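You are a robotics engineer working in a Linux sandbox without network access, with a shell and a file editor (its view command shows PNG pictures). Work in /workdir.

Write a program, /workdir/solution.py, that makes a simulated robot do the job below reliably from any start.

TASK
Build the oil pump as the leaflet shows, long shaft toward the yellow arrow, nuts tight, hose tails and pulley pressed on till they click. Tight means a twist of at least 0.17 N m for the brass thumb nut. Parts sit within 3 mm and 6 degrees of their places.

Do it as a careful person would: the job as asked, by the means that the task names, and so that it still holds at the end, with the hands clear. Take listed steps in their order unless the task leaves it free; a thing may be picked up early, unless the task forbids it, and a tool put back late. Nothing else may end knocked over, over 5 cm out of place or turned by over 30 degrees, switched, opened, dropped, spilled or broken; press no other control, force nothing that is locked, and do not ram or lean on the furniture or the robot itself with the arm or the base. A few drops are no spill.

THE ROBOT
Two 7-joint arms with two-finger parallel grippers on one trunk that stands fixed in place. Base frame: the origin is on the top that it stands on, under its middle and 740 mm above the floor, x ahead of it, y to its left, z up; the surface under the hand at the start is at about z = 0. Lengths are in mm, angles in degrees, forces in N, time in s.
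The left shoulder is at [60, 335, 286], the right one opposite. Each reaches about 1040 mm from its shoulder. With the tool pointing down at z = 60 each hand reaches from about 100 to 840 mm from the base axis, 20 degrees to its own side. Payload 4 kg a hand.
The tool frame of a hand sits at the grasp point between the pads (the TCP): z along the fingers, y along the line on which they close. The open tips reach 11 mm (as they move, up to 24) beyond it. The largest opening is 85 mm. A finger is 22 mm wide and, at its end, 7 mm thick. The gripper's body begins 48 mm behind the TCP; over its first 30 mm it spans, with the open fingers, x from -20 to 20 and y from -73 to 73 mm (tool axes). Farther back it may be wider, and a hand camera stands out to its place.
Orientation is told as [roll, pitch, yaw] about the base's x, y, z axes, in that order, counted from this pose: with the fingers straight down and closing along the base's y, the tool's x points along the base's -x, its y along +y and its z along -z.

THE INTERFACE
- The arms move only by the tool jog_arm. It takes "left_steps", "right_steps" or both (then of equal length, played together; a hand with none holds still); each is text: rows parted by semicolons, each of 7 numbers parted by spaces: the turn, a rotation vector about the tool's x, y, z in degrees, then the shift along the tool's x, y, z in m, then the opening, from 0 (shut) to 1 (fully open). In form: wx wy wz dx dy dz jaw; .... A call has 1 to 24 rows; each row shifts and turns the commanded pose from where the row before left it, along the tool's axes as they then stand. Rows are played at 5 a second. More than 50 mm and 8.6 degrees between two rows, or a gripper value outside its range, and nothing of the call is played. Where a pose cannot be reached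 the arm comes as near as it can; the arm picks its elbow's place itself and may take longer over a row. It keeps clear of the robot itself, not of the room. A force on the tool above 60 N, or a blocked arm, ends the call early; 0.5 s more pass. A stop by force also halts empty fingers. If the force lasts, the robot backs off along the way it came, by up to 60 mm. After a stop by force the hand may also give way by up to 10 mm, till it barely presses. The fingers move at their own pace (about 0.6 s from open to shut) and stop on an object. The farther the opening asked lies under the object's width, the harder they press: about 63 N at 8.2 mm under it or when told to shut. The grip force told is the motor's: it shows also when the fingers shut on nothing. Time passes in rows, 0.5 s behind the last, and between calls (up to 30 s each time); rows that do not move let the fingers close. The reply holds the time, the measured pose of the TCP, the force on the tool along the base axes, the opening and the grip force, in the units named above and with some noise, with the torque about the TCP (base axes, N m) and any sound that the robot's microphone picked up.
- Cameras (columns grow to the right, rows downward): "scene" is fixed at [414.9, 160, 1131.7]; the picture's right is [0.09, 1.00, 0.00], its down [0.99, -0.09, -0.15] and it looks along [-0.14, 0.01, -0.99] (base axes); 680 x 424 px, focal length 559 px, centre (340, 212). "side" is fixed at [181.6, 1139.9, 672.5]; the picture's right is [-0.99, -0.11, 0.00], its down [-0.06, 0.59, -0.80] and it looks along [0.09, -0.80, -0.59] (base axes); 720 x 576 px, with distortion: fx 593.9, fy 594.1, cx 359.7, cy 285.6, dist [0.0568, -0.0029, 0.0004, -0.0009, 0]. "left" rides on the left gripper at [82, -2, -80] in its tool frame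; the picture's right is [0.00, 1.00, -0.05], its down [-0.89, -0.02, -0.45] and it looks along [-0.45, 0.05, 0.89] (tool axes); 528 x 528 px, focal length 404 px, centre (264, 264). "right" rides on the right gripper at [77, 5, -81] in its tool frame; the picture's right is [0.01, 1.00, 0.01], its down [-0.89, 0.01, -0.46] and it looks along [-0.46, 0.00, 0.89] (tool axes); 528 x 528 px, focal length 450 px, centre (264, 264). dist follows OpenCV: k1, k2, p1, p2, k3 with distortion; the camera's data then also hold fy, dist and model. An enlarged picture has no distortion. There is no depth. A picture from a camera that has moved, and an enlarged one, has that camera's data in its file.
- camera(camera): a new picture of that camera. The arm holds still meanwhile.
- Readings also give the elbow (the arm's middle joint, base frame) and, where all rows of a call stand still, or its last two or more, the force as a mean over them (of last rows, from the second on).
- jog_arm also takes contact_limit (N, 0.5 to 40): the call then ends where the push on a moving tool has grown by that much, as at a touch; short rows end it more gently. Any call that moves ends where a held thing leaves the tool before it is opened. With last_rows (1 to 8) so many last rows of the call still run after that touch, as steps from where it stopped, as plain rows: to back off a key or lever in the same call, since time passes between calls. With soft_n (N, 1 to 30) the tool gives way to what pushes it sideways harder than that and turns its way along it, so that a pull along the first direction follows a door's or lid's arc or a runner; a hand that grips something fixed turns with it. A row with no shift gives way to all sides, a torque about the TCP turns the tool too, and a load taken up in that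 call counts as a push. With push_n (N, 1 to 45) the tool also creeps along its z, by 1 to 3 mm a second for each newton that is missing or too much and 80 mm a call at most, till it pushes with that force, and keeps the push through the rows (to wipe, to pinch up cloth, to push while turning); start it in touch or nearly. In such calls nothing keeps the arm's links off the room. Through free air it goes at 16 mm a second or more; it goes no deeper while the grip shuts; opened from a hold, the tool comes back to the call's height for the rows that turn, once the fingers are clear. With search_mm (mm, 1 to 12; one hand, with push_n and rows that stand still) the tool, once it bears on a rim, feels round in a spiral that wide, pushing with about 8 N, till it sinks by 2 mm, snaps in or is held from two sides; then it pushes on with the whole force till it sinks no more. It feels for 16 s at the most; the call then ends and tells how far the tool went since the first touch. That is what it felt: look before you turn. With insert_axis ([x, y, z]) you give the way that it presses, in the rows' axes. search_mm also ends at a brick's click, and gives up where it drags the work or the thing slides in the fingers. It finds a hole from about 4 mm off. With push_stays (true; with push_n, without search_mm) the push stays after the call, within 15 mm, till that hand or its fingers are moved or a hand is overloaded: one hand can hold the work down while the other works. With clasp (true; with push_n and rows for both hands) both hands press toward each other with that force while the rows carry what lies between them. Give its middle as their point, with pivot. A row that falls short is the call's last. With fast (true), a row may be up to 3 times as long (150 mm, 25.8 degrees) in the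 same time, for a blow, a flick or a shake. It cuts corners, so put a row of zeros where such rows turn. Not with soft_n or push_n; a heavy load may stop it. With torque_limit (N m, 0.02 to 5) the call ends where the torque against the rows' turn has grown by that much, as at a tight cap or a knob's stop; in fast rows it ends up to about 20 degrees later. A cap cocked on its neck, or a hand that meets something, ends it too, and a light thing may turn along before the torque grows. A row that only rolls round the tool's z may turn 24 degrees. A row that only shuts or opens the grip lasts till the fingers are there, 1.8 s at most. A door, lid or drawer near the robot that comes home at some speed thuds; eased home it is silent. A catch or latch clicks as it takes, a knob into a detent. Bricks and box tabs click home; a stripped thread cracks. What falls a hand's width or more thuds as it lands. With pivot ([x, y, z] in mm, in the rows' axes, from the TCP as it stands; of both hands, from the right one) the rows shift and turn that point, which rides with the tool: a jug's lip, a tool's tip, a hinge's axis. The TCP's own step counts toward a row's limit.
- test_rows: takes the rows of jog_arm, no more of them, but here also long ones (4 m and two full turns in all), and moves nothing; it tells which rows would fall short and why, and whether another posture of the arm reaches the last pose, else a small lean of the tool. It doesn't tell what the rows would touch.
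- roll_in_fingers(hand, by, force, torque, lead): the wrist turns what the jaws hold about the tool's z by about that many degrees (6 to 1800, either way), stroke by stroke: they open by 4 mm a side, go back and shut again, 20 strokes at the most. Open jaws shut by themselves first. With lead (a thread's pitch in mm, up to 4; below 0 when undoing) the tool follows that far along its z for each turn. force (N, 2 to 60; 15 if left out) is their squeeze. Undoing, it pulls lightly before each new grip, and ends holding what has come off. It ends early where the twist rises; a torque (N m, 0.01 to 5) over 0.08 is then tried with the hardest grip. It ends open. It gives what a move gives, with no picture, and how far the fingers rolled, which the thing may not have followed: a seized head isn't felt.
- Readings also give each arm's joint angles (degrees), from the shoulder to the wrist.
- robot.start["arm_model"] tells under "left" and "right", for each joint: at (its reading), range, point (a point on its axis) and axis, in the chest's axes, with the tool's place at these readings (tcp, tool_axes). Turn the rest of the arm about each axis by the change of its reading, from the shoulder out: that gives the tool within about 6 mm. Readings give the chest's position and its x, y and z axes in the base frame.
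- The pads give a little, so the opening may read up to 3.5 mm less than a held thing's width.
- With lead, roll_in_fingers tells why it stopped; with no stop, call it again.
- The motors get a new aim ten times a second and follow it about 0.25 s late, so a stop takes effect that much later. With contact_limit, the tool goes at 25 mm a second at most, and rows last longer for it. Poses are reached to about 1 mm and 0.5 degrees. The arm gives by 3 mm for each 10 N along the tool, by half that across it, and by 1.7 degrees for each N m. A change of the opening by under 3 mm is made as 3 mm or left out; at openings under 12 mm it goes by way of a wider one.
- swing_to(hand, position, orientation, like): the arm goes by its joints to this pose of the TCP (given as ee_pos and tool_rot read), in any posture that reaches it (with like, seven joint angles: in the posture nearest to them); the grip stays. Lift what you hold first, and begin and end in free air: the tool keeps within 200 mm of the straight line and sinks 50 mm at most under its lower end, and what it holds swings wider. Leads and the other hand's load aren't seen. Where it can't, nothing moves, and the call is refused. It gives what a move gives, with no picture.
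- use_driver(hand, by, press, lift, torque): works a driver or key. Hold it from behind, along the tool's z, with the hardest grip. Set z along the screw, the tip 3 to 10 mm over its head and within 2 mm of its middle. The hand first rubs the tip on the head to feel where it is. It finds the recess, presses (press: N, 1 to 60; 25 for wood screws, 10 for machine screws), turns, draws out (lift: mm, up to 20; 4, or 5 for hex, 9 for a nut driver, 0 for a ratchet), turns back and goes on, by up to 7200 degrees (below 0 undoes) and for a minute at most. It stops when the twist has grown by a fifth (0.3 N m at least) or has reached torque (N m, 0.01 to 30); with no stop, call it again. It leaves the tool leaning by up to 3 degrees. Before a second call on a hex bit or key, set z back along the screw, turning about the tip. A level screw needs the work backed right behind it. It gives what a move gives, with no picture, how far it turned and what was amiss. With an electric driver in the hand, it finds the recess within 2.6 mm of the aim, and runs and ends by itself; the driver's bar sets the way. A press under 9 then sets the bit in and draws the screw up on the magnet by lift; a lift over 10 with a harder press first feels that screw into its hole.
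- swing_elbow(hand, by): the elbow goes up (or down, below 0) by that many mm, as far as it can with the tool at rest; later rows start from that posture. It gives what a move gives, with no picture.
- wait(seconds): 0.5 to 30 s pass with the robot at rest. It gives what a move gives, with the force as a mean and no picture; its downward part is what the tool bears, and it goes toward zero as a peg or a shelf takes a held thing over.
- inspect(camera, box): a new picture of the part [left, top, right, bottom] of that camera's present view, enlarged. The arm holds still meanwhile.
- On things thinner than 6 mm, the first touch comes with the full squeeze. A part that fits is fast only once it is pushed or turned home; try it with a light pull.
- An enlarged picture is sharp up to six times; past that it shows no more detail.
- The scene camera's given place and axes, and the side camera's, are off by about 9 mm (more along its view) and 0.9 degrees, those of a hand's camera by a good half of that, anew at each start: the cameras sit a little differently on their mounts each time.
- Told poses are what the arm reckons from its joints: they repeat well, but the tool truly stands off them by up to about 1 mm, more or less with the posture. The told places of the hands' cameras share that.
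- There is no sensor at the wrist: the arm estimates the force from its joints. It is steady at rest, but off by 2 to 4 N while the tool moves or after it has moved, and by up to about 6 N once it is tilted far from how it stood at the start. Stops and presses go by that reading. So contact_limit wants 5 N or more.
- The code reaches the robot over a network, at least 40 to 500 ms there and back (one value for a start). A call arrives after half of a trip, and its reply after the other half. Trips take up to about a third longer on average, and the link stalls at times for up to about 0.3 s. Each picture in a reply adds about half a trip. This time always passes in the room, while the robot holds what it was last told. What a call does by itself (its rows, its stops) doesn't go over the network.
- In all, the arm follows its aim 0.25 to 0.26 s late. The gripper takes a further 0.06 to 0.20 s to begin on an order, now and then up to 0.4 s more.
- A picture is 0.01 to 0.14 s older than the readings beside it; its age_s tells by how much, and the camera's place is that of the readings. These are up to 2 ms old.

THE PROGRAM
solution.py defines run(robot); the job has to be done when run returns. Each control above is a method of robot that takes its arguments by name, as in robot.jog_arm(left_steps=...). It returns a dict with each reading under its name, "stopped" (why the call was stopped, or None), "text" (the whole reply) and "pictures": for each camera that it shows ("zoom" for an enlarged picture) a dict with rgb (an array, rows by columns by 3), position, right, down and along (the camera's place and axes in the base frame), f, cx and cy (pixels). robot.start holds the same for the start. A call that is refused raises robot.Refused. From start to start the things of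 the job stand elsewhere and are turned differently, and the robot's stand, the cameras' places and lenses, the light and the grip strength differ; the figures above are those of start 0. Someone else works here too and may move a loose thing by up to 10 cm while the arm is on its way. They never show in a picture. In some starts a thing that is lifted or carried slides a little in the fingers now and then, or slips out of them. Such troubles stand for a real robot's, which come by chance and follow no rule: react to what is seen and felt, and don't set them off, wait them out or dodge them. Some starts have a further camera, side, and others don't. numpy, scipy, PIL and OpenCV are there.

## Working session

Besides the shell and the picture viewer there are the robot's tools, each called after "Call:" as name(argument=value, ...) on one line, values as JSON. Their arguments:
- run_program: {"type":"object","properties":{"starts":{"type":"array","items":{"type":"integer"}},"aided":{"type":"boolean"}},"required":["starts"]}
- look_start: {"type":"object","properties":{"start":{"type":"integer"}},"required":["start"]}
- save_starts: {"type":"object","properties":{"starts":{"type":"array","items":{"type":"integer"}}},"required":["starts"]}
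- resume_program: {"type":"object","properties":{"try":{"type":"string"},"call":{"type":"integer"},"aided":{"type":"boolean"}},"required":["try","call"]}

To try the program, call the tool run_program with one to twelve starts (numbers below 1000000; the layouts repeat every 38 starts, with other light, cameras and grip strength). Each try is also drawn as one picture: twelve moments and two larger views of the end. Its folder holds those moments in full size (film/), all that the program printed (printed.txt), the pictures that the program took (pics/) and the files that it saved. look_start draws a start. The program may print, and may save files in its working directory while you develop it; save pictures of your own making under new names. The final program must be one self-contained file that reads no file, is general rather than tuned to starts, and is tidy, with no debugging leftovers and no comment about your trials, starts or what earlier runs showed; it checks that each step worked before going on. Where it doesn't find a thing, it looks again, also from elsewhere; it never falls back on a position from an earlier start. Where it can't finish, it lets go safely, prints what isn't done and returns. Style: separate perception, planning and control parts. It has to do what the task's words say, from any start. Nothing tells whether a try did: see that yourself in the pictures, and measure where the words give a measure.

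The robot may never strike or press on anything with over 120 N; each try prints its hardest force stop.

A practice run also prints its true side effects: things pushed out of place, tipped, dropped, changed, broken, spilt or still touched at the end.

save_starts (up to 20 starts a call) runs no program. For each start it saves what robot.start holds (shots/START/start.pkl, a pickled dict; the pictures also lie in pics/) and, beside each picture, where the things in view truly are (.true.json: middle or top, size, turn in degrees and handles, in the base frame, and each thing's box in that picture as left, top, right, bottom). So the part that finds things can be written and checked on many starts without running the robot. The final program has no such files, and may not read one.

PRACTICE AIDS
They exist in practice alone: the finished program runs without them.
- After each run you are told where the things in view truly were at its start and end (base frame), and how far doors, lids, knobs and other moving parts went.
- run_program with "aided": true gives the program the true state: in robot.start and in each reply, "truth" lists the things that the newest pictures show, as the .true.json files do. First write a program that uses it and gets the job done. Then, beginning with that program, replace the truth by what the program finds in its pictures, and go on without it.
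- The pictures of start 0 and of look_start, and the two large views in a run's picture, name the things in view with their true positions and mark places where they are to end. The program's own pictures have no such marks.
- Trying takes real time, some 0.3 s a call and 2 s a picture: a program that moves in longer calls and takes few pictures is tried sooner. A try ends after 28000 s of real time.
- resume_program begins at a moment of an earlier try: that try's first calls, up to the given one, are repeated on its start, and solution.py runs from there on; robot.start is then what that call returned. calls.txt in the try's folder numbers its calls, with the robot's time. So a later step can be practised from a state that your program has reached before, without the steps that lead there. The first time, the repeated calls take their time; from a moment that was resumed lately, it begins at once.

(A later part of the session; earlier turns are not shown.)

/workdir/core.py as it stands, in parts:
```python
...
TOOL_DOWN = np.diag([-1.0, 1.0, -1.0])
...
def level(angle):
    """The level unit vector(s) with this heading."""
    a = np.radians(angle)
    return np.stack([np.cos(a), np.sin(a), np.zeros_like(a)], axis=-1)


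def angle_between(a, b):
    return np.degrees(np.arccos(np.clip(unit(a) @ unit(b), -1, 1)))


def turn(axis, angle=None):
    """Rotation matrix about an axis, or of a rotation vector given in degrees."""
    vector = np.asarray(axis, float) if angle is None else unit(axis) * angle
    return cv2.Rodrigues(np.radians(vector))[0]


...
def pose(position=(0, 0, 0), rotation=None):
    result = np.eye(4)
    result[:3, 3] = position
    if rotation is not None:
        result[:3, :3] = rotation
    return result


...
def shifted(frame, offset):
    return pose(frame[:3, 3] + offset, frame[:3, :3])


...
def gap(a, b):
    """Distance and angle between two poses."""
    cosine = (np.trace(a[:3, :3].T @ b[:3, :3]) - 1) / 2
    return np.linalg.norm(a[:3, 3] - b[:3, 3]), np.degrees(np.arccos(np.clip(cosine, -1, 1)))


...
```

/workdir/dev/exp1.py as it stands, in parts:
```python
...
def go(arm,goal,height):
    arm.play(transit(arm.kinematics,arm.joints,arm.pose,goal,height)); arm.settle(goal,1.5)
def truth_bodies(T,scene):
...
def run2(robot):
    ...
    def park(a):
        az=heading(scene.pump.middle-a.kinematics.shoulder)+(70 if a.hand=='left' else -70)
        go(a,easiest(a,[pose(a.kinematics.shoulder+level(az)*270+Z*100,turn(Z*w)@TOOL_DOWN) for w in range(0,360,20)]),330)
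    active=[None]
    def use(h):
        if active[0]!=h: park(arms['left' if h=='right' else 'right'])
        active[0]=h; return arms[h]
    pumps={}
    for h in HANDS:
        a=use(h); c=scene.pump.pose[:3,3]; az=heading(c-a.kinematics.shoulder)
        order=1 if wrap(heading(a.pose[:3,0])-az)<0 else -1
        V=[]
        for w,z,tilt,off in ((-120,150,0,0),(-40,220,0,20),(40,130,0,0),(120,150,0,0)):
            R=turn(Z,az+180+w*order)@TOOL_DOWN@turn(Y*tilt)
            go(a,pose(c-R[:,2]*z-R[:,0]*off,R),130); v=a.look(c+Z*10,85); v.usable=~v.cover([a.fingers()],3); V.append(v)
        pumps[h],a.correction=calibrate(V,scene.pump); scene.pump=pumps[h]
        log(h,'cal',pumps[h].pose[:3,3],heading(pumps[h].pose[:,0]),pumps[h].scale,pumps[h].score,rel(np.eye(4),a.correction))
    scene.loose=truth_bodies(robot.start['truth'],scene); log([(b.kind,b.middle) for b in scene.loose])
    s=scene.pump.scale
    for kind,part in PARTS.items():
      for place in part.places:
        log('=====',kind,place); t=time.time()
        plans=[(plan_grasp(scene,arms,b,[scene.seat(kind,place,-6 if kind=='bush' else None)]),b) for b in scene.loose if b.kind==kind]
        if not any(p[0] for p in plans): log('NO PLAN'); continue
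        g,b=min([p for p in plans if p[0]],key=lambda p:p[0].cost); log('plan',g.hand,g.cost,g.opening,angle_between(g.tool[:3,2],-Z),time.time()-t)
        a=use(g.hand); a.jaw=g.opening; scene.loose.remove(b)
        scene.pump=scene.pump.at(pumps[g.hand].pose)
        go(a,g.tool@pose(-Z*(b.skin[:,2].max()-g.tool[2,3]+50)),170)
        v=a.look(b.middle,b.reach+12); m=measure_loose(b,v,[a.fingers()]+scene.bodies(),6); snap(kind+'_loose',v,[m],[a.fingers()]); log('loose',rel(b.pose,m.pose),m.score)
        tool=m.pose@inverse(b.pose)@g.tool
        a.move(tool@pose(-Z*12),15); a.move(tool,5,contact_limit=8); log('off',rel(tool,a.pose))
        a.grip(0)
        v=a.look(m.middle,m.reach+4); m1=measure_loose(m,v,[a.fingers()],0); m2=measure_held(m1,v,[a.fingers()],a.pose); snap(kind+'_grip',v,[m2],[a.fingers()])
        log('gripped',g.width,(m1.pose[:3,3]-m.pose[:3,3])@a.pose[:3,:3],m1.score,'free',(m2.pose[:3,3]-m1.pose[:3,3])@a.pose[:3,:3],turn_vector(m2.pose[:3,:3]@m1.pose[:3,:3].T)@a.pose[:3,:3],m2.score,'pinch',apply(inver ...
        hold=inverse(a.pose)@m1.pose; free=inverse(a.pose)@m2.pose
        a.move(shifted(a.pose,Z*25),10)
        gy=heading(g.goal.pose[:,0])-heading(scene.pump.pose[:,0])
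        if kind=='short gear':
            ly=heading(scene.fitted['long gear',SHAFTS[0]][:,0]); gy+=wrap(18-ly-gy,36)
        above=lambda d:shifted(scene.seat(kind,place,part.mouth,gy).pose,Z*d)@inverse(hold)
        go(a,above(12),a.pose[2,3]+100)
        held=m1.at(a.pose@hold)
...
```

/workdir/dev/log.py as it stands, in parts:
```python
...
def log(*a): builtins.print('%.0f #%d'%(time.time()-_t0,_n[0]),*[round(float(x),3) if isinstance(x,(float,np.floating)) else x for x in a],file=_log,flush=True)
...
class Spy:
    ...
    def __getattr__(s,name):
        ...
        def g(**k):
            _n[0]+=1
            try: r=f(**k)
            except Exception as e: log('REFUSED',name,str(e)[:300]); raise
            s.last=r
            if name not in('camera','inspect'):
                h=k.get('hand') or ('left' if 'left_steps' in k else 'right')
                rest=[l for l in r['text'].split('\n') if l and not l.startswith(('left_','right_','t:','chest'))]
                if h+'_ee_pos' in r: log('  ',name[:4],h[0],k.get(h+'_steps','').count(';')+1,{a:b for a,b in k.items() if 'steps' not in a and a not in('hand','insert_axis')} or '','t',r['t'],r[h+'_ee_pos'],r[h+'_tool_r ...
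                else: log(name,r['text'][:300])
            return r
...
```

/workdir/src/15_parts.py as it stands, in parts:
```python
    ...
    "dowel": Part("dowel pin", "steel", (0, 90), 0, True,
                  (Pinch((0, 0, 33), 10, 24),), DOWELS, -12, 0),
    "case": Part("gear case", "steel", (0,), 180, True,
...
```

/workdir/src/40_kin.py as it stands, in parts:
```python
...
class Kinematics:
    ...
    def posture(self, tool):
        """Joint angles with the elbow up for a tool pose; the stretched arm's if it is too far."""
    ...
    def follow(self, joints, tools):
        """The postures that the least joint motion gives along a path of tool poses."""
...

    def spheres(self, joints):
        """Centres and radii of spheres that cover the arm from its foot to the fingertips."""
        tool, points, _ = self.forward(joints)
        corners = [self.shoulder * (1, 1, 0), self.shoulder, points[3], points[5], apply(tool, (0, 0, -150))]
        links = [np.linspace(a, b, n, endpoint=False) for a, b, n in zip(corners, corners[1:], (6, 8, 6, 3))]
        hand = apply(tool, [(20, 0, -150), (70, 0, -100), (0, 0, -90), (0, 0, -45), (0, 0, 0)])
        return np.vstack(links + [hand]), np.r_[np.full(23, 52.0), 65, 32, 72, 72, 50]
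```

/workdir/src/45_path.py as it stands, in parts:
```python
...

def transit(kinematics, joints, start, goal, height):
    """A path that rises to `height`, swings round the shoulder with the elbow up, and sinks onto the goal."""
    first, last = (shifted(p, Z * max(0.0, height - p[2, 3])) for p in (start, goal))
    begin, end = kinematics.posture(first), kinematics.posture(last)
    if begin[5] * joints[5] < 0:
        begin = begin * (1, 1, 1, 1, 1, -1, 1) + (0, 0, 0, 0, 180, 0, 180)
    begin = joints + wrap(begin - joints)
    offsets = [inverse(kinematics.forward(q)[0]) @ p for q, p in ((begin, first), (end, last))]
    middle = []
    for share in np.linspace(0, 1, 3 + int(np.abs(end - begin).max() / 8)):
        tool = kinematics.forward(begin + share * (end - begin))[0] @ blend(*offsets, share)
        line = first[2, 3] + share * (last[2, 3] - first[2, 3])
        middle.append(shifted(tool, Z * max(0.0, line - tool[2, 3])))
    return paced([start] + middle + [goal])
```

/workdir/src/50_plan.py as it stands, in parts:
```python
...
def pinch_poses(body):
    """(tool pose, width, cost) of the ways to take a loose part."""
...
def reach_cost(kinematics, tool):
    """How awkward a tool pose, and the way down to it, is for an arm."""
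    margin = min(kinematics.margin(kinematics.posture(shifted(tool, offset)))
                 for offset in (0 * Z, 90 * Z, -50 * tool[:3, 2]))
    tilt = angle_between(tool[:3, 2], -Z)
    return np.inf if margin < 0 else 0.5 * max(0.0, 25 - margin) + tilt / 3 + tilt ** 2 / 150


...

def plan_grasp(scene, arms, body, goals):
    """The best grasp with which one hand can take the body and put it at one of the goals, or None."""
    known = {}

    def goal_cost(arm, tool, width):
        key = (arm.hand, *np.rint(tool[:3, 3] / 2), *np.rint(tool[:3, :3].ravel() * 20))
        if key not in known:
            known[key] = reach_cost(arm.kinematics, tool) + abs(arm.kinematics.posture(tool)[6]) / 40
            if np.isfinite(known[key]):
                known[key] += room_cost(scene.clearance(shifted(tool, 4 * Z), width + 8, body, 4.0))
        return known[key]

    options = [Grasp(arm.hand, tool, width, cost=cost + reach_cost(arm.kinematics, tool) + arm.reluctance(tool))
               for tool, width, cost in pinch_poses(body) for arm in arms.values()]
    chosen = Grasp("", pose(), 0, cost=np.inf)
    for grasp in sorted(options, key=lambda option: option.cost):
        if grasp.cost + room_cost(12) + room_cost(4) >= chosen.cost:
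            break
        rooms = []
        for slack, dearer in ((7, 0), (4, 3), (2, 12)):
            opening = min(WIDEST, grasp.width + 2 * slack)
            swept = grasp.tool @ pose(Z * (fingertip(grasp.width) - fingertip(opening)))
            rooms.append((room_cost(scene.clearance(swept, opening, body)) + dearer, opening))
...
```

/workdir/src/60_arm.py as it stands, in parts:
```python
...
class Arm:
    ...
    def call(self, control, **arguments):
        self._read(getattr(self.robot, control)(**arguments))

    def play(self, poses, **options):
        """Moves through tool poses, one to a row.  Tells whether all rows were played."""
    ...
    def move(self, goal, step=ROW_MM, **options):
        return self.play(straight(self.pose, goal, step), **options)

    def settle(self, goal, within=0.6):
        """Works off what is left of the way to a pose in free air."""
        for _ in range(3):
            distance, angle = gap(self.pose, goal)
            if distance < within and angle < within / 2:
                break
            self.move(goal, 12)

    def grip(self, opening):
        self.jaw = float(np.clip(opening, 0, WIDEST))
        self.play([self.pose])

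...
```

```bash
cd /workdir; grep -v '   jog_' runs/008_start0/log.txt | cut -c1-260 | head -60; sed -n 14,26p runs/008_start0/log.txt | cut -c1-330
```

```text
19 #10 left cal [328.63 268.4   35.14] 83.184 0.946 0.924 [ 0.86 -0.85  0.12  0.54 -0.04 -0.21]
34 #20 right cal [328.93 268.59  42.  ] 82.898 0.955 0.933 [ 0.73  1.43  3.24  0.29  0.5  -0.26]
34 #20 [('case', array([236.  , 511.  ,  20.05])), ('cover', array([427.  , 705.  ,  22.81])), ('long gear', array([203.  , 253.  ,  51.55])), ('short gear', array([460.  , 197.  ,  32.41])), ('bush', array([463.  , 261.  ,  17.13])), ('dowel', array([183.  , 
34 #20 ===== bush (18, 0)
35 #20 plan left 30.209 33.093 0.0 0.57
50 #27 loose [ 3.56  2.14 -0.   -0.    0.    0.  ] 0.402
52 #29 off [ 0.03  0.61  0.29  0.1   0.2  -0.1 ]
53 #31 gripped 19.093 [ 0.8   0.01 -0.  ] 0.678 free [-0.16 -0.02  0.21] [-0.01 -0.31 -0.  ] 0.683 pinch [ 1.13 -0.46 20.52]
58 #34 held [-0.61 -0.29 -0.38] [ 0.01 -0.26 -0.06] 0.274
59 #35 pump [0.5  0.3  0.04] 0.616
60 #36 off [-0.37 -0.6   0.61  0.01  0.15 -0.06]
61 #37 touch [17.83 -0.38 -5.03]
62 #40 seat [ 18.     0.   -12.03] 0.32 [(array([   9.41, -140.21,  -37.43]), 0), (array([-434.24,   40.94,  -37.43]), 0)]
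62 #40 ===== bush (-18, 0)
63 #40 plan left 30.374 33.093 0.0 0.296
67 #43 loose [-4.12  0.65 -0.    0.    0.    0.  ] 0.4
68 #45 off [-0.13  0.05  0.29 -0.1   0.1   0.  ]
70 #47 gripped 19.093 [ 0.91 -0.37  0.  ] 0.635 free [-0.11 -0.05  0.16] [-0.    0.   -0.01] 0.64 pinch [ 0.79 -0.53 21.33]
75 #50 held [-0.52 -0.16 -0.33] [ 0.   -0.07 -0.03] 0.299
75 #51 pump [-0.07 -0.6   0.04] 0.521
76 #52 off [ 0.07  0.15 -0.18  0.   -0.08  0.18]
77 #53 touch [-17.58  -0.35  -5.99]
79 #56 seat [-18.     0.   -13.04] 0.348 [(array([   8.36, -140.66,  -37.43]), 0), (array([-435.25,   40.57,  -37.43]), 0)]
79 #56 ===== dowel (52, 0)
80 #56 plan left 25.263 23.547 0.0 0.601
83 #59 loose [-1.33  0.57 -0.01  0.   -0.    0.01] 0.668
85 #61 off [ 0.6  -0.51 -0.66  0.   -0.2   0.01]
87 #63 gripped 9.547 [ 0.54 -0.39  0.  ] 0.384 free [-0.22 -0.09  0.67] [ 0.03  0.66 -0.02] 0.384 pinch [-0.17  0.16 17.21]
92 #66 held [-2.15  0.38  1.03] [-0.02 -1.05 -0.01] 0.638
93 #67 pump [ 0.05 -0.08  0.02] 0.469
94 #68 off [ 0.5   0.65 -0.04 -0.15 -0.31 -0.  ]
95 #69 touch [51.68 -0.29 -3.51]
107 #70 searched [51.87 -0.97 -7.65]
110 #73 seat [ 52.02   0.01 -10.02] 0.203 [(array([-328.54,  114.45,  -31.6 ]), 0), (array([ 53.21,   0.74, -11.7 ]), 2)]
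110 #73 ===== dowel (-52, 0)
110 #73 plan right 23.259 23.547 0.0 0.268
116 #77 loose [ 0.21 -3.21  0.    0.    0.   -0.  ] 0.545
118 #79 off [-0.27 -0.1  -0.35  0.2   0.3   0.1 ]
119 #81 gripped 9.547 [ 0.33 -0.34  0.  ] 0.319 free [-1.51  0.04  0.77] [-0.09 -1.18 -0.14] 0.338 pinch [ 1.22 -0.99 16.99]
127 #85 held [-1.16  0.01  0.84] [-0.27 -0.74 -0.22] 0.499
128 #86 pump [ 0.23 -0.06 -0.12] 0.727
129 #87 off [-0.27 -0.08 -0.4  -0.27  0.15  0.12]
131 #88 touch [-53.52   0.64  -7.13]
134 #89 searched [-51.44   0.99 -13.29]
137 #92 seat [-52.    -0.03 -13.16] 0.718 [(array([-50.48,  -0.03, -17.99]), 5), (array([ 52.81,   1.23, -19.04]), 2)]
137 #92 ===== case (0, 0)
137 #92 plan left 34.622 36.053 0.0 0.07
143 #95 loose [-1.06  5.01 -0.   -0.    0.   -0.59] 0.157
145 #97 off [ 0.36  0.35 -0.23 -0.1   0.   -0.19]
147 #99 gripped 22.053 [ 1.36 -0.28  0.  ] 0.149 free [ 0.8  -0.18  1.57] [ 0.   -0.95  2.87] 0.353 pinch [ 32.07 -31.3   17.55]
157 #103 held [ 1.14 -0.01  0.38] [ 0.05 -1.3   2.9 ] 0.374
158 #104 pump [-0.23 -0.6   0.02] 0.809
160 #105 off [ 0.96  0.86 -4.59  0.45  0.36  0.22]
161 #106 touch [ 0.28  0.24 49.08]
171 #107 searched [ 0.06 -1.65 42.1 ]
174 #110 seat [-0.    0.   -0.15] 0.076 [(array([ 0.95,  0.63, 29.68]), 1)]
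174 #110 ===== long gear (18, 0)
175 #110 plan right 18.885 25.456 0.0 0.462
182 #115 loose [ 0.04 -0.14  0.03  0.   -0.   -0.03] 0.771
184 #117 off [-0.25  0.39 -0.6  -0.3  -0.2  -0.03]
34 #20 right cal [328.93 268.59  42.  ] 82.898 0.955 0.933 [ 0.73  1.43  3.24  0.29  0.5  -0.26]
34 #20 [('case', array([236.  , 511.  ,  20.05])), ('cover', array([427.  , 705.  ,  22.81])), ('long gear', array([203.  , 253.  ,  51.55])), ('short gear', array([460.  , 197.  ,  32.41])), ('bush', array([463.  , 261.  ,  17.13])), ('dowel', array([183.  , -30.  ,  30.55])), ('bush', array([ 241.  , -139.  ,   17.13])), ('dow
34 #20 ===== bush (18, 0)
35 #20 plan left 30.209 33.093 0.0 0.57
38 #21    jog_ r 21  t 44.8 [327.9, 266.6, 316.2] [-0.2, -0.5, 125.7] F [-0.5, 1.8, 0.0] M [-0.2, 0.19, 0.09] o 85.3 0.1 q3 46.0  right hand out of reach, approached as far as the arm can: row 4 (row 4: joint 4, 6 at its end (1 is at the shoulder); short by 37.0 mm and 3.0 degrees) | right joints allow a turn about the tool's z 
42 #22    jog_ r 24  t 50.2 [328.3, -17.7, 348.0] [0.1, -0.4, 86.3] F [1.3, 3.5, 0.6] M [-0.54, 0.54, -0.06] o 85.3 0.1 q3 70.3  right joints allow a turn about the tool's z of: [90.0, -320.0]
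45 #23    jog_ r 24  t 55.6 [328.9, -302.2, 380.9] [0.2, -0.2, 46.6] F [1.2, 3.4, 0.1] M [-0.49, 0.41, -0.13] o 85.3 0.0 q3 135.8  right joints allow a turn about the tool's z of: [110.0, -300.0]
46 #24    jog_ r 4  t 57.0 [328.8, -349.1, 386.4] [0.0, -0.2, 39.9] F [1.1, 4.3, 0.5] M [-0.75, 0.38, -0.11] o 85.3 0.1 q3 140.3  right joints allow a turn about the tool's z of: [110.0, -300.0]
49 #25    jog_ l 14  t 60.3 [464.5, 261.5, 73.0] [-0.2, 0.2, -75.0] F [0.6, 1.2, 1.8] M [-0.16, 0.09, 0.22] o 33.3 0.0 q3 3.6  left joints allow a turn about the tool's z of: [350.0, -120.0]
49 #26    jog_ l 1  t 61.1 [463.0, 261.6, 74.4] [0.3, 0.0, -74.9] F [0.4, 1.5, 0.5] M [-0.19, 0.06, 0.17] o 33.3 0.1 q3 3.6  left joints allow a turn about the tool's z of: [350.0, -120.0]
50 #27 loose [ 3.56  2.14 -0.   -0.    0.    0.  ] 0.402
51 #28    jog_ l 2  t 62.2 [462.0, 265.2, 54.3] [0.3, 0.0, -74.9] F [0.6, 1.4, 2.2] M [-0.37, 0.07, -0.01] o 33.3 0.1 q3 3.5  left joints allow a turn about the tool's z of: [350.0, -120.0]
52 #29    jog_ l 3 {'contact_limit': 8} t 63.4 [463.0, 265.3, 41.9] [-0.1, 0.2, -74.9] F [0.8, 0.9, 0.9] M [-0.08, 0.25, -0.04] o 33.3 0.1 q3 3.4  left joints allow a turn about the tool's z of: [350.0, -120.0]
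```

```bash
cd /workdir && grep -E 'search|roll|push_n' runs/008_start0/log.txt | grep -E 'jog_|roll ' | sed 's/[a-z]* joints allow.*//' | cut -c1-480 | head -12
```

```text
107 #70    jog_ l 8 {'push_n': 20, 'search_mm': 3} t 122.7 [335.2, 319.7, 76.9] [1.8, 2.7, 179.5] F [-0.1, -1.2, 3.2] M [0.12, 0.07, -0.05] o 9.1 63.0 q3 -15.0 stopped in row 8 (left hand): it sank and bears again, or is held from two sides; the commanded pose is now the measured one 
134 #89    jog_ r 8 {'push_n': 20, 'search_mm': 3} t 150.3 [322.7, 218.4, 78.0] [-0.1, 0.0, -104.6] F [-0.3, 2.8, 1.2] M [-0.4, 0.17, 0.25] o 9.1 62.8 q3 21.4 stopped in row 8 (right hand): it sank and bears again, or is held from two sides; the commanded pose is now the measured one 
171 #107    jog_ l 8 {'push_n': 20, 'search_mm': 3} t 181.6 [322.9, 221.8, 103.0] [-0.1, 1.4, 173.4] F [0.8, 1.0, -2.7] M [-0.21, 0.16, 0.19] o 22.9 62.6 q3 -32.2 stopped in row 8 (left hand): it sank and bears again, or is held from two sides; the commanded pose is now the measured one 
265 #173    roll l 1 {'by': 720, 'lead': 1.0, 'torque': 0.25} t 271.4 [301.1, 319.7, 97.8] [-0.2, -0.5, -179.8] F [-1.3, 0.7, 2.3] M [-0.22, -0.19, 0.04] o 0.0 47.6 q3 11.1 the jaws are shut, and hold nothing fingers rolled: 0.0 | strokes: 0 | stopped: the jaws are shut, and hold nothing
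267 #175    roll l 1 {'by': 1800, 'lead': 1.0, 'torque': 0.25} t 273.6 [301.0, 319.7, 97.8] [-0.2, -0.5, -179.8] F [-1.3, 0.7, 2.2] M [-0.21, -0.18, 0.05] o 0.0 47.8 q3 11.1 the jaws are shut, and hold nothing fingers rolled: 0.0 | strokes: 0 | stopped: the jaws are shut, and hold nothing
270 #177    roll l 1 {'by': 1800, 'lead': 1.0, 'torque': 0.25} t 275.9 [301.1, 319.7, 97.8] [-0.2, -0.5, -179.8] F [-1.2, 0.7, 2.3] M [-0.21, -0.16, 0.03] o 0.0 47.5 q3 11.1 the jaws are shut, and hold nothing fingers rolled: 0.0 | strokes: 0 | stopped: the jaws are shut, and hold nothing
272 #179    roll l 1 {'by': 1800, 'lead': 1.0, 'torque': 0.25} t 278.2 [301.1, 319.7, 97.8] [-0.2, -0.5, -179.8] F [-1.3, 0.7, 2.3] M [-0.2, -0.17, 0.04] o 0.0 47.0 q3 11.1 the jaws are shut, and hold nothing fingers rolled: 0.0 | strokes: 0 | stopped: the jaws are shut, and hold nothing
297 #197    roll l 1 {'by': 720, 'lead': 1.0, 'torque': 0.25} t 299.8 [352.5, 216.8, 108.3] [0.0, -1.2, 165.3] F [-1.5, 0.9, 2.5] M [-0.12, -0.19, -0.12] o 0.0 50.0 q3 9.9 the jaws are shut, and hold nothing fingers rolled: 0.0 | strokes: 0 | stopped: the jaws are shut, and hold nothing
301 #199    roll l 1 {'by': 1800, 'lead': 1.0, 'torque': 0.25} t 302.0 [352.5, 216.8, 108.3] [0.0, -1.2, 165.3] F [-1.4, 0.9, 2.5] M [-0.12, -0.18, -0.12] o 0.0 50.2 q3 9.9 the jaws are shut, and hold nothing fingers rolled: 0.0 | strokes: 0 | stopped: the jaws are shut, and hold nothing
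305 #201    roll l 1 {'by': 1800, 'lead': 1.0, 'torque': 0.25} t 304.3 [352.5, 216.8, 108.3] [0.0, -1.2, 165.3] F [-1.5, 0.8, 2.5] M [-0.12, -0.19, -0.12] o 0.0 50.6 q3 9.9 the jaws are shut, and hold nothing fingers rolled: 0.0 | strokes: 0 | stopped: the jaws are shut, and hold nothing
309 #203    roll l 1 {'by': 1800, 'lead': 1.0, 'torque': 0.25} t 306.6 [352.6, 216.8, 108.3] [0.0, -1.1, 165.3] F [-1.4, 0.8, 2.5] M [-0.13, -0.19, -0.13] o 0.0 50.2 q3 9.9 the jaws are shut, and hold nothing fingers rolled: 0.0 | strokes: 0 | stopped: the jaws are shut, and hold nothing
329 #220    roll l 1 {'by': 720, 'lead': 1.0, 'torque': 0.25} t 325.1 [366.6, 311.5, 99.2] [0.0, -14.4, -180.0] F [2.6, 1.6, 3.0] M [-0.13, 0.23, 0.22] o 0.0 50.9 q3 17.1 the jaws are shut, and hold nothing fingers rolled: 0.0 | strokes: 0 | stopped: the jaws are shut, and hold nothing
```

```bash
cd /workdir && python3 - <<'E'
s=open('src/60_arm.py').read()
s=s.replace('''    def grip(self, opening):''','''    def swing(self, goal):
        """Goes to a pose joint by joint, which also sets the elbow upright.  Tells whether it could."""
        angles = Rotation.from_matrix(goal[:3, :3] @ TOOL_DOWN).as_euler("xyz", degrees=True)
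        try:
            self.call("swing_to", hand=self.hand, position=goal[:3, 3].round(2).tolist(),
                      orientation=angles.round(2).tolist(), like=self.kinematics.posture(goal).round(1).tolist())
        except self.robot.Refused:
            return False
        return not self.stopped

    def travel(self, goal, height):
        """Goes to a pose by way of a safe height: by rows, or by a swing if they would tip the elbow over."""
        path = transit(self.kinematics, self.joints, self.pose, goal, height)
        if not self.kinematics.keeps_elbow_up(self.joints, path):
            if self.pose[2, 3] < height - 5:
                self.move(raised(self.pose, height))
            for waypoint in swing_stages(self.kinematics, self.joints, path, height):
                if not self.swing(waypoint):
                    break
            path = transit(self.kinematics, self.joints, self.pose, goal, height)
        if self.play(path):
            self.settle(goal, 2.0)
        return gap(self.pose, goal)[0] < 5

    def grip(self, opening):''')
open('src/60_arm.py','w').write(s)
s=open('src/40_kin.py').read()
s=s.replace('''    def spheres(self''','''    def keeps_elbow_up(self, joints, tools):
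        postures = np.array(self.follow(joints, tools))
        inside = (postures > self.limits[:, 0] + 3) & (postures < self.limits[:, 1] - 3)
        return inside.all() and abs(postures[:, 2]).max() < 40 and abs(postures[-1, 2]) < 25

    def spheres(self''')
open('src/40_kin.py','w').write(s)
s=open('src/45_path.py').read()
s=s.replace('''def transit(''','''def raised(tool, height):
    return shifted(tool, Z * max(0.0, height - tool[2, 3]))


def transit(''').replace("    first, last = (shifted(p, Z * max(0.0, height - p[2, 3])) for p in (start, goal))","    first, last = raised(start, height), raised(goal, height)")
s+='''def swing_stages(kinematics, joints, path, height):
    """Poses along a path, so close that a swing from one to the next stays near it."""
    count = 1 + int(abs(kinematics.posture(path[-1])[0] - joints[0]) / 70)
    return [raised(path[len(path) * k // count - 1], height) for k in range(1, count + 1)]


'''
open('src/45_path.py','w').write(s)
s=open('src/50_plan.py').read()
s=s.replace("def plan_grasp(scene, arms, body, goals):","def plan_grasp(scene, arms, body, goals, in_line=False):").replace("for tool, width, cost in pinch_poses(body) for arm in arms.values()]","for tool, width, cost in pinch_poses(body) for arm in arms.values()\n               if not in_line or angle_between(tool[:3, 2], -body.axis) < 2]")
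open('src/50_plan.py','w').write(s)
s=open('dev/exp1.py').read()
s=s.replace("    arm.play(transit(arm.kinematics,arm.joints,arm.pose,goal,height)); arm.settle(goal,1.5)","    arm.travel(goal,height)")
s=s.replace("else None)]),b) for b","else None)],kind=='nut'),b) for b").replace("level(az)*270+Z*100","level(az)*330+Z*40")
s=s.replace('''((-120,150,0,0),(-40,220,0,20),(40,130,0,0),(120,150,0,0)):
            R=turn(Z,az+180+w*order)@TOOL_DOWN@turn(Y*tilt)
''','''((-110,150,0,0),(-40,220,20,20),(40,130,-20,0),(110,150,0,0)):
            Rs=[turn(level(az)*tilt)@turn(level(az+90)*lean)@turn(Z,az+180+w*order)@TOOL_DOWN for lean in range(-40,41,10)]
            R=min(Rs,key=lambda R:reach_cost(a.kinematics,pose(c-R[:,2]*z-R[:,0]*off,R)))
''')
s=s.replace("        a.grip(0)\n","        a.grip(0)\n        if a.opening<3: log('MISSED'); a.grip(30); continue\n")
open('dev/exp1.py','w').write(s)
s=open('dev/log.py').read()
s=s.replace("if l and not l.startswith(","if l and 'joints allow' not in l and not l.startswith(")
open('dev/log.py','w').write(s)
s=open('src/15_parts.py').read()
s=s.replace("DOWELS, -12, 0","DOWELS, -9, 0")
open('src/15_parts.py','w').write(s)
E
python3 build.py dev/log.py dev/exp1.py
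```

```text
(no output)
```

Call:
run_program(starts=[0,10], aided=true)

```text
start 0: the program ran to its end; ended at 1101 s after 310 calls; force stops 0; side effects: none; picture: runs/009_start0/film.png
truly, at the start (base frame, mm): gear case middle [236.0, 511.0, 9.0], turned 77.0 degrees; pump cover middle [427.0, 705.0, 12.0], turned 178.0 degrees; long shaft gear middle [203.0, 253.0, 41.0], turned -104.0 degrees; short shaft gear middle [460.0, 197.0, 22.0], turned 170.0 degrees; bronze bush middle [463.0, 261.0, 6.0], turned 67.0 degrees; dowel pin middle [183.0, -30.0, 25.0], turned -155.0 degrees; bronze bush middle [241.0, -139.0, 6.0], turned 43.0 degrees; dowel pin middle [209.0, -64.0, 25.0], turned 145.0 degrees; hose tail middle [361.0, -103.0, 8.0], turned 176.0 degrees; hose tail middle [418.0, 295.0, 8.0], turned 66.0 degrees; brass thumb nut middle [393.0, 534.0, 10.0], turned 127.0 degrees; brass thumb nut middle [275.0, 712.0, 10.0], turned -44.0 degrees; brass thumb nut middle [345.0, 394.0, 10.0], turned -16.0 degrees; brass thumb nut middle [357.0, 457.0, 10.0], turned -18.0 degrees; belt pulley middle [392.0, 90.0, 7.0], turned -16.0 degrees; oil pump leaflet middle [621.0, 132.0, 129.0], turned -102.0 degrees
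truly, at the end (base frame, mm): gear case middle [329.0, 269.0, 42.0], turned 83.0 degrees; pump cover middle [329.0, 269.0, 64.0], turned -97.0 degrees; long shaft gear middle [331.0, 286.0, 61.0], turned 2.0 degrees; short shaft gear middle [327.0, 252.0, 42.0], turned -176.0 degrees; bronze bush middle [331.0, 286.0, 25.0], turned -53.0 degrees; dowel pin middle [323.0, 220.0, 44.0], turned -38.0 degrees; bronze bush middle [326.0, 252.0, 25.0], turned 159.0 degrees; dowel pin middle [335.0, 318.0, 43.0], turned -153.0 degrees; hose tail middle [299.0, 272.0, 74.0], turned -75.0 degrees; hose tail middle [418.0, 295.0, 8.0], turned 66.0 degrees; brass thumb nut middle [302.0, 320.0, 71.0], turned -56.0 degrees; brass thumb nut middle [355.0, 218.0, 71.0], turned 126.0 degrees; brass thumb nut middle [291.0, 226.0, 71.0], turned 168.0 degrees; brass thumb nut middle [366.0, 312.0, 71.0], turned -158.0 degrees; belt pulley middle [331.0, 286.0, 98.0], turned 119.0 degrees; jerrycan cap middle [527.0, -323.0, 190.0], turned -59.0 degrees

start 10: the program ran to its end; ended at 515 s after 220 calls; force stops 0; side effects: none; picture: runs/009_start10/film.png
truly, at the start (base frame, mm): gear case middle [207.0, 719.0, 1.0], turned 98.0 degrees; pump cover middle [260.0, 501.0, 3.0], turned -68.0 degrees; long shaft gear middle [87.0, 242.0, 33.0], turned 13.0 degrees; short shaft gear middle [86.0, 73.0, 13.0], turned -162.0 degrees; bronze bush middle [378.0, 269.0, -3.0], turned 120.0 degrees; dowel pin middle [237.0, -51.0, 17.0], turned -90.0 degrees; bronze bush middle [352.0, -112.0, -3.0], turned 100.0 degrees; dowel pin middle [237.0, -96.0, 17.0], turned -90.0 degrees; hose tail middle [92.0, -69.0, -1.0], turned -88.0 degrees; hose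 tail middle [373.0, 142.0, -1.0], turned -61.0 degrees; brass thumb nut middle [18.0, 465.0, 1.0], turned -143.0 degrees; brass thumb nut middle [434.0, 542.0, 1.0], turned -2.0 degrees; brass thumb nut middle [331.0, 648.0, 1.0], turned 134.0 degrees; brass thumb nut middle [368.0, 332.0, 1.0], turned 144.0 degrees; belt pulley middle [404.0, 32.0, -2.0], turned 145.0 degrees; parts block middle [261.0, -6.0, -1.0], turned -90.0 degrees
truly, at the end (base frame, mm): gear case middle [269.0, 248.0, 34.0], turned -88.0 degrees; pump cover middle [269.0, 248.0, 57.0], turned -88.0 degrees; long shaft gear middle [269.0, 266.0, 54.0], turned 58.0 degrees; short shaft gear middle [270.0, 231.0, 34.0], turned 107.0 degrees; bronze bush middle [269.0, 266.0, 17.0], turned -105.0 degrees; dowel pin middle [267.0, 300.0, 37.0], turned -89.0 degrees; bronze bush middle [270.0, 231.0, 17.0], turned -134.0 degrees; dowel pin middle [271.0, 197.0, 31.0], turned 15.0 degrees; hose tail middle [92.0, -69.0, -1.0], turned -88.0 degrees; hose tail middle [238.0, 247.0, 67.0], turned -150.0 degrees; brass thumb nut middle [18.0, 465.0, 1.0], turned -143.0 degrees; brass thumb nut middle [305.0, 200.0, 65.0], turned 140.0 degrees; brass thumb nut middle [331.0, 648.0, 1.0], turned 134.0 degrees; brass thumb nut middle [368.0, 332.0, 1.0], turned 144.0 degrees; belt pulley middle [269.0, 266.0, 93.0], turned 56.0 degrees; jerrycan cap middle [606.0, -332.0, 180.0], turned -68.0 degrees
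```

```bash
cd /workdir; grep -v -E '   jog_|   swin|off |\[\(.case' runs/009_start0/log.txt | sed 's/array//g; s/  */ /g' | cut -c1-175 | head -100
```

```text
25 #14 left cal [328.7 268.44 30.63] 83.224 0.942 0.922 [ 0.23 -2.99 5.01 0.53 0.02 -0.23]
42 #26 right cal [328.94 268.69 31. ] 82.967 0.946 0.929 [ 0.49 -3.93 15.03 0.28 0.59 -0.31]
42 #26 ===== bush (18, 0)
43 #26 plan left 30.583 32.924 0.0 0.662
52 #32 loose [ 0.52 0.68 -0.02 -0. 0. 0.02] 0.781
55 #36 gripped 18.924 [ 0.16 -0.48 0.01] 0.646 free [-1.69 0.09 2.16] [ 0.03 0.03 -0.03] 0.798 pinch [ 0.53 -0.55 20.87]
68 #41 held [-1.81 0.55 2.14] [-0.03 0.03 0.01] 0.775
69 #42 pump [0.75 0.18 0.04] 0.592
72 #44 touch [18.62 -0.41 -5.52]
74 #47 seat [ 18.08 -0.01 -12.41] 0.676 [(([ 19.01, 0.54, -12.86]), 0), (([-438.24, 41.95, -32.94]), 0)]
74 #47 ===== bush (-18, 0)
75 #47 plan left 30.111 32.924 0.0 0.392
80 #51 loose [-0.68 -0.22 -0.02 -0. -0. 0.02] 0.779
84 #55 gripped 18.924 [ 0.84 -0.77 0.01] 0.679 free [-1.84 0.21 2.31] [0.01 0.12 0. ] 0.813 pinch [ 0.96 -0.37 21.08]
93 #60 held [-2.28 0.31 2.22] [-0.02 -0.03 0.02] 0.802
94 #61 pump [ 0.32 -0.71 0.02] 0.602
96 #63 touch [-18.2 -0.77 -5.9 ]
99 #66 seat [-17.97 0. -13.26] 0.629 [(([ 18.02, 0.23, -12.88]), 0), (([-18.29, 1.24, -12.88]), 0)]
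99 #66 ===== dowel (52, 0)
100 #66 plan left 24.842 23.462 0.0 1.194
103 #68 loose [-0.53 0.19 -0.01 0. -0. 0.01] 0.698
107 #72 gripped 9.462 [ 0.06 0.31 -0. ] 0.359 free [-0.07 0. -0.2 ] [ 0.01 -0.52 -0. ] 0.36 pinch [-0.12 0.42 17.01]
112 #75 held [-0.84 -0.54 0.8 ] [-0.12 -0.27 0.02] 0.616
113 #76 pump [ 0.48 -0.74 0.02] 0.68
116 #78 touch [52.05 0.07 -3.84]
126 #79 searched [ 52.42 -0.35 -10. ]
128 #82 seat [52. -0. -9.42] 0.126 [(([-332.23, 116.08, -26.93]), 0), (([50.9 , -0.14, -7.91]), 3)]
128 #82 ===== dowel (-52, 0)
128 #82 plan right 21.445 23.462 0.0 0.296
136 #88 loose [-0.03 0.13 0. -0. -0. -0. ] 0.724
140 #92 gripped 9.462 [-0.3 0.47 0. ] 0.518 free [ 1.32 0.16 -1.04] [-0.02 0.46 -0.04] 0.397 pinch [-0.34 0.34 17.3 ]
152 #97 held [-0.2 0.13 0.29] [-0.02 0.23 -0.01] 0.512
153 #98 pump [-0.14 -0.16 0.02] 0.847
156 #100 touch [-52.78 -0.27 -2.38]
164 #101 searched [-51.65 -0.67 -8.69]
167 #104 seat [-51.98 0.02 -11.75] 0.601 [(([-50.73, -0.14, -6.18]), 5), (([51.52, -0.32, -8.3 ]), 3)]
167 #104 ===== case (0, 0)
167 #104 plan left 34.996 35.857 0.0 0.149
173 #109 loose [ 0.32 0.2 -0.02 -0. 0. -0.37] 0.384
177 #113 gripped 21.857 [0.25 0.15 0.01] 0.421 free [-0.8 -0.01 1.95] [-0.14 0.15 -0.04] 0.9 pinch [-30.12 29.62 17.16]
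182 #116 held [-1.14 -0.17 2.14] [-0.1 0.16 -0.07] 0.878
183 #117 pump [0.14 0.03 0.02] 0.751
187 #119 touch [ 0.17 -0.66 33.42]
200 #120 searched [0.93 0.28 0.45]
203 #123 seat [0.03 0.08 0.16] 0.362 [(([0.53, 0.95, 2.03]), 0)]
203 #123 ===== long gear (18, 0)
203 #123 plan right 18.739 25.354 0.0 0.307
210 #126 loose [-0.13 0.17 -0.04 0. -0. 0.05] 0.803
214 #130 gripped 11.354 [-0.14 0.17 0.01] 0.664 free [ 0.08 -0.16 0.62] [0.25 0.76 0.04] 0.705 pinch [-0.93 -0.06 14.36]
226 #135 held [-0.41 -0.21 0.9 ] [ 0.26 0.64 -0.04] 0.769
227 #136 pump [ 0.02 -0.48 -0.02] 0.748
231 #138 touch [ 17.31 0.15 -11.91]
234 #141 seat [ 18. 0.03 -11.06] 0.794 [(([ 18.08, 0.67, -11.32]), 0)]
234 #141 ===== short gear (-18, 0)
234 #141 plan right 13.796 25.354 0.0 0.175
236 #143 loose [-0.1 -0.32 -0.03 0. 0. -0.59] 0.785
239 #147 gripped 11.354 [0.14 0.29 0.03] 0.676 free [-0.01 -0.14 0.35] [0.3 0.36 0.05] 0.688 pinch [-0.36 -0.48 19.19]
244 #150 held [-0.13 0.06 0.19] [0.26 0.34 0.08] 0.793
245 #151 pump [-0.25 -0.33 -0.02] 0.681
253 #153 touch [-18.44 -0.35 -11.68]
255 #156 seat [-18.09 -0.17 -11.99] 0.625 [(([-18.72, -0.68, -11.34]), 0)]
255 #156 ===== cover (0, 0)
255 #156 plan left 30.598 72.475 0.0 0.027
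265 #161 loose [-0.04 -1.71 -0.02 -0. -0. 0.74] 0.272
271 #165 gripped 58.475 [-0.02 0.24 0.02] 0.287 free [-2.1 -0.11 2.85] [-0.09 0.2 -0.68] 0.554 pinch [ 0.23 0.07 13.59]
278 #168 held [-1.95 -0.28 2.4 ] [-0.11 -0. -0.97] 0.509
279 #169 pump [-0.33 -0.14 0.06] 0.809
298 #171 touch [ 0.04 -1.63 22.31]
473 #172 searched [ 0.73 -1.29 19.35]
482 #175 seat [ 0.17 0.03 19.63] 0.482 [(([ 0.47, -0.59, 22.43]), 0)]
482 #175 ===== nut (50, 34)
483 #175 plan left 28.019 37.655 0.0 0.639
490 #180 loose [-0.71 -0.67 -0.03 -0. 0. 0.03] 0.799
494 #184 gripped 23.655 [1.21 0.09 0.02] 0.63 free [-1.08 0.05 1.51] [ 0.01 0.38 -0. ] 0.767 pinch [ 0.75 -0.2 18.63]
502 #187 held [-1.5 0.04 1.3 ] [-0.01 0.24 -0.01] 0.748
502 #188 pump [-0.23 -0.62 0.03] 0.598
506 #190 touch [50.46 32.85 38.39]
564 #191 roll l 1 {'by': 720, 'lead': 1.0, 'torque': 0.25} t 361.7 [302.8, 320.0, 97.9] [-0.6, -0.7, -0.4] F [1.7, 0.7, 3.7] M [0.0, 0.23, -0.01] o 34.8 0.0 q3 -77.3 fingers r
564 #191 rolled [49.7 33.12 35.64]
642 #193 roll l 1 {'by': 1800, 'lead': 1.0, 'torque': 0.25} t 422.0 [301.8, 319.6, 96.2] [1.0, -0.6, -80.8] F [1.4, 1.7, 0.2] M [-0.2, 0.43, 0.1] o 32.8 0.0 q3 -95.7 fingers r
642 #193 rolled [49.77 33.87 33.84]
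643 #194 [([302.0, 320.0, 72.0], 122.0), ([275.0, 712.0, 10.0], -44.0), ([345.0, 394.0, 10.0], -16.0), ([357.0, 457.0, 10.0], -18.0)]
737 #195 roll l 1 {'by': 1800, 'lead': 1.0, 'torque': 0.25} t 474.9 [302.2, 320.0, 94.6] [-0.4, -1.0, -33.3] F [2.9, 0.6, 0.6] M [-0.3, 0.55, -0.06] o 32.8 0.1 q3 -86.9 the tw
737 #195 rolled [49.64 33.85 32.15]
738 #196 [([302.0, 320.0, 71.0], -56.0), ([275.0, 712.0, 10.0], -44.0), ([345.0, 394.0, 10.0], -16.0), ([357.0, 457.0, 10.0], -18.0)]
740 #199 seat [49.9 34.06 31.56] 0.664 [(([50.15, 34.14, 32.24]), 0), (([458.18, 111.35, -32.23]), 0), (([133.17, -1.76, -32.23]), 0), (([200.79, -6.5 , -32.23]), 0)]
740 #199 ===== nut (-50, -34)
740 #199 plan left 21.902 37.655 0.0 0.506
746 #203 loose [ 0.27 -0.37 -0.02 -0. -0. 0.03] 0.809
750 #207 gripped 23.655 [ 0.94 -0.88 0.02] 0.717 free [-1.35 0.03 1.27] [-0.01 -0.71 0. ] 0.802 pinch [ 0.66 -0.11 18.93]
757 #210 held [-1.72 0.21 1.12] [ 0.02 -0.74 0.03] 0.754
758 #211 pump [-0.07 -0.08 0.01] 0.692
762 #213 touch [-50.18 -35.26 37.69]
810 #214 roll l 1 {'by': 720, 'lead': 1.0, 'torque': 0.25} t 546.0 [355.2, 217.6, 98.5] [0.6, -0.7, -15.2] F [0.3, 1.2, 2.1] M [-0.25, 0.04, 0.11] o 32.8 0.1 q3 -56.5 fingers 
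810 #214 rolled [-49.59 -34.41 35.9 ]
887 #216 roll l 1 {'by': 1800, 'lead': 1.0, 'torque': 0.25} t 617.6 [354.9, 217.7, 95.9] [0.9, 0.6, -75.8] F [1.5, 0.3, 2.3] M [0.03, 0.37, -0.06] o 32.8 0.1 q3 -73.3 fingers 
887 #216 rolled [-49.17 -34.35 33.16]
888 #217 [([302.0, 320.0, 71.0], -56.0), ([355.0, 218.0, 72.0], 127.0), ([345.0, 394.0, 10.0], -16.0), ([357.0, 457.0, 10.0], -18.0)]
950 #218 roll l 1 {'by': 1800, 'lead': 1.0, 'torque': 0.25} t 657.1 [355.5, 217.2, 95.0] [0.5, -0.6, -31.0] F [2.4, 2.6, 2.7] M [-0.33, 0.23, 0.05] o 32.8 0.0 q3 -63.1 the twi
950 #218 rolled [-50.08 -34.84 32.2 ]
```

View /workdir/runs/009_start0/film.png

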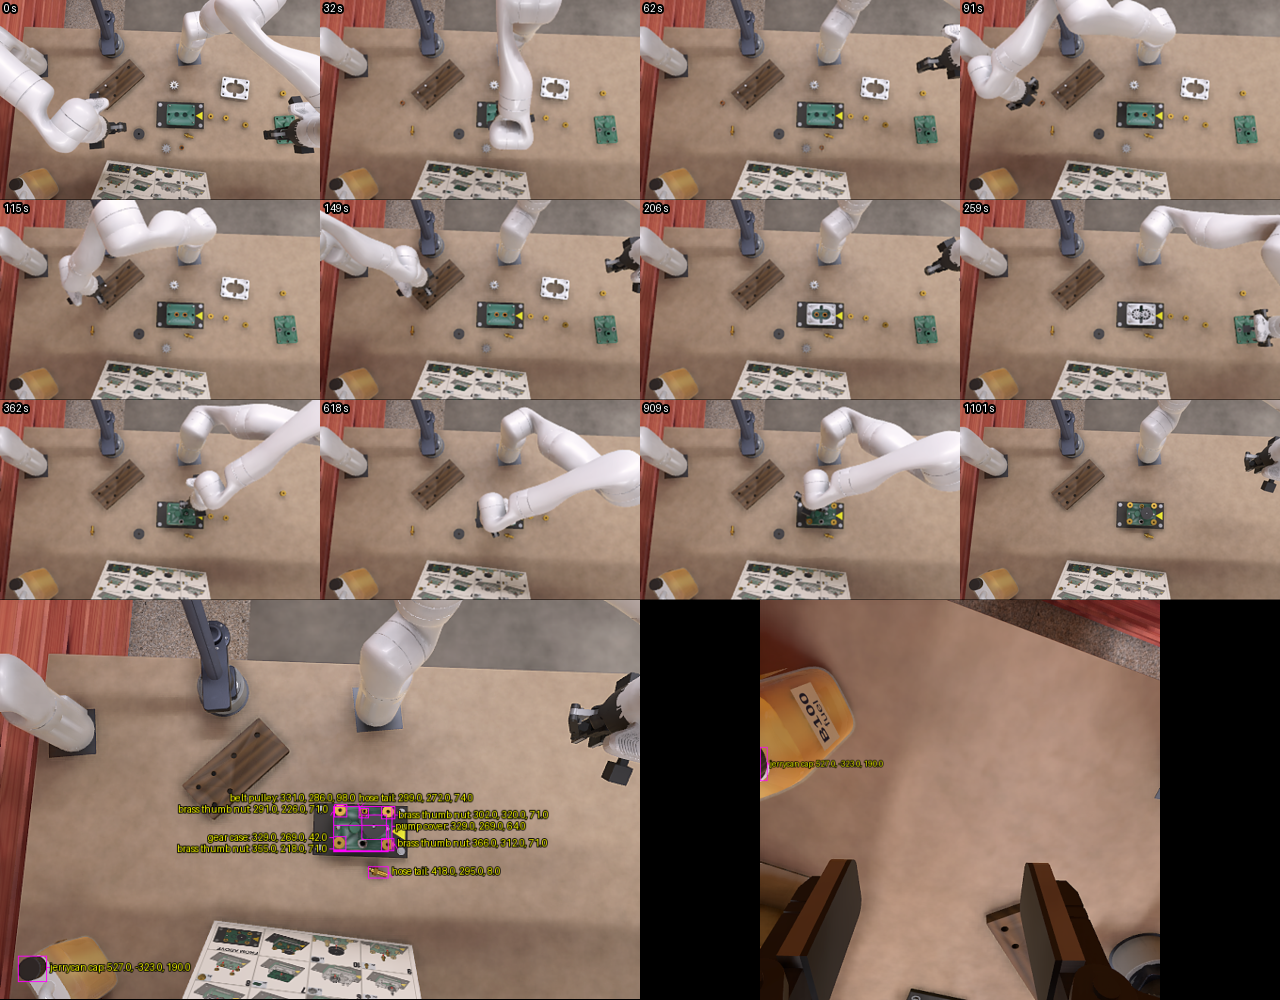

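```bash
cd /workdir && grep -E 'roll ' runs/009_start*/log.txt | sed 's/.*q3//' | cut -c1-330 | head -5; sed -n '/===== hose tail/,$p' runs/009_start0/log.txt | sed 's/array//g; s/  */ /g' | grep -v -E 'jog_ . [0-9]+ t|swin' | cut -c1-400; grep -E 'swin|REFUS' runs/009_start0/log.txt | wc -l;  grep -E 'REFUS' runs/009_start*/log.txt | cut -c1-300
```

```text
 -77.3  fingers rolled: 720.0 | strokes: 5
 -95.7  fingers rolled: 800.0 | strokes: 5
 -86.9 the twist at the wrist rose to the torque asked for fingers rolled: 515.0 | strokes: 5 | stopped: the twist at the wrist rose to the torque asked for
 -56.5  fingers rolled: 720.0 | strokes: 5
 -73.3  fingers rolled: 960.0 | strokes: 6
1369 #268 ===== hose tail (0, 32)
1369 #268 plan left 101.804 26.206 36.0 0.551
1382 #273 loose [ 0.29 -0.11 -0.61 0.2 0.2 0.65] 0.687
1383 #275 jog_ l 3 {'contact_limit': 8} t 1043.0 [342.3, -101.2, 26.7] [1.2, 36.2, 176.2] F [1.2, 1.1, 1.2] M [-0.18, 0.2, -0.15] o 26.0 0.0 q3 12.4 
1383 #275 off [ 0.23 -0.01 -0.89 -0.42 0. -0.01]
1385 #277 gripped 12.206 [0.19 0.42 0.83] 0.665 free [-0.68 0.01 1.01] [-0.07 -0.34 -0.3 ] 0.669 pinch [-6.19 -0.01 21.89]
1392 #280 held [-0.5 -0.26 1.48] [ 0.05 -0.84 -0.14] 0.647
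1393 #281 pump [-0.71 0.16 0.82] 0.341
1395 #282 off [-0.36 0.11 -0.52 -0.18 -0.12 -0.06]
1402 #283 jog_ l 5 {'contact_limit': 10} t 1053.0 [303.9, 251.1, 92.4] [-0.3, -58.3, 105.3] F [-0.7, 1.1, 10.2] M [-0.53, -0.12, -0.06] o 11.7 62.9 q3 -14.5 
1402 #283 touch [ 0.48 32.14 24.13]
1421 #284 jog_ l 12 {'push_n': 42} t 1056.0 [304.3, 250.2, 88.2] [-0.5, -59.7, 105.4] F [-0.7, -1.7, 40.7] M [0.2, 0.06, -0.06] o 11.7 62.4 q3 -14.1 heard: snap
1421 #284 pressed [ 0.54 31.88 20.3 ]
1464 #287 seat [ 0.01 31.99 23.03] 0.389 [(([-0.95, 31.03, 24.44]), 0), (([ 38.02, -90.99, -45.31]), 96)]
1464 #287 ===== hose tail (0, -32)
1465 #287 NO PLAN
1465 #287 ===== pulley (18, 0)
1465 #287 plan right 21.048 59.418 0.0 0.449
1471 #290 loose [ 0.44 -0.77 -0.03 0. 0. 0.04] 0.814
1472 #292 jog_ r 3 {'contact_limit': 8} t 1070.1 [392.7, 89.3, 23.9] [-0.1, 0.1, 104.6] F [-0.9, 1.6, 0.5] M [-0.16, 0.03, -0.01] o 59.5 0.1 q3 -5.2 
1472 #292 off [-0.03 -0.51 -0.54 0.1 0.1 0.44]
1474 #294 gripped 45.418 [-0.45 0.41 0.04] 0.697 free [-0.49 -0.06 0.92] [-0. 0.15 0. ] 0.857 pinch [-0.25 0.15 17.03]
1486 #299 held [-0.83 -0.38 0.49] [0.02 0.1 0.02] 0.808
1487 #300 pump [-0.33 -0.24 -0.05] 0.595
1489 #301 off [-0.18 -0.09 -0.21 0.32 0.25 0.04]
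1496 #302 jog_ r 6 {'contact_limit': 10} t 1086.2 [331.3, 286.5, 116.1] [0.4, 0.2, -120.5] F [-2.3, 0.3, 6.0] M [-0.3, -0.04, 0.15] o 45.5 62.7 q3 -0.5 
1496 #302 touch [18.71 -0.32 64.34]
1512 #303 jog_ r 12 {'push_n': 42} t 1089.2 [333.7, 290.6, 98.1] [0.2, 1.4, -120.4] F [0.0, -2.1, 34.2] M [-0.57, 0.38, 0.14] o 45.2 60.2 q3 -0.6 heard: snap
1512 #303 pressed [23.84 -2.44 45.31]
1527 #306 seat [18.06 -0.06 61.64] 0.786 [(([18.64, -0.29, 62.76]), 0)]
27
```

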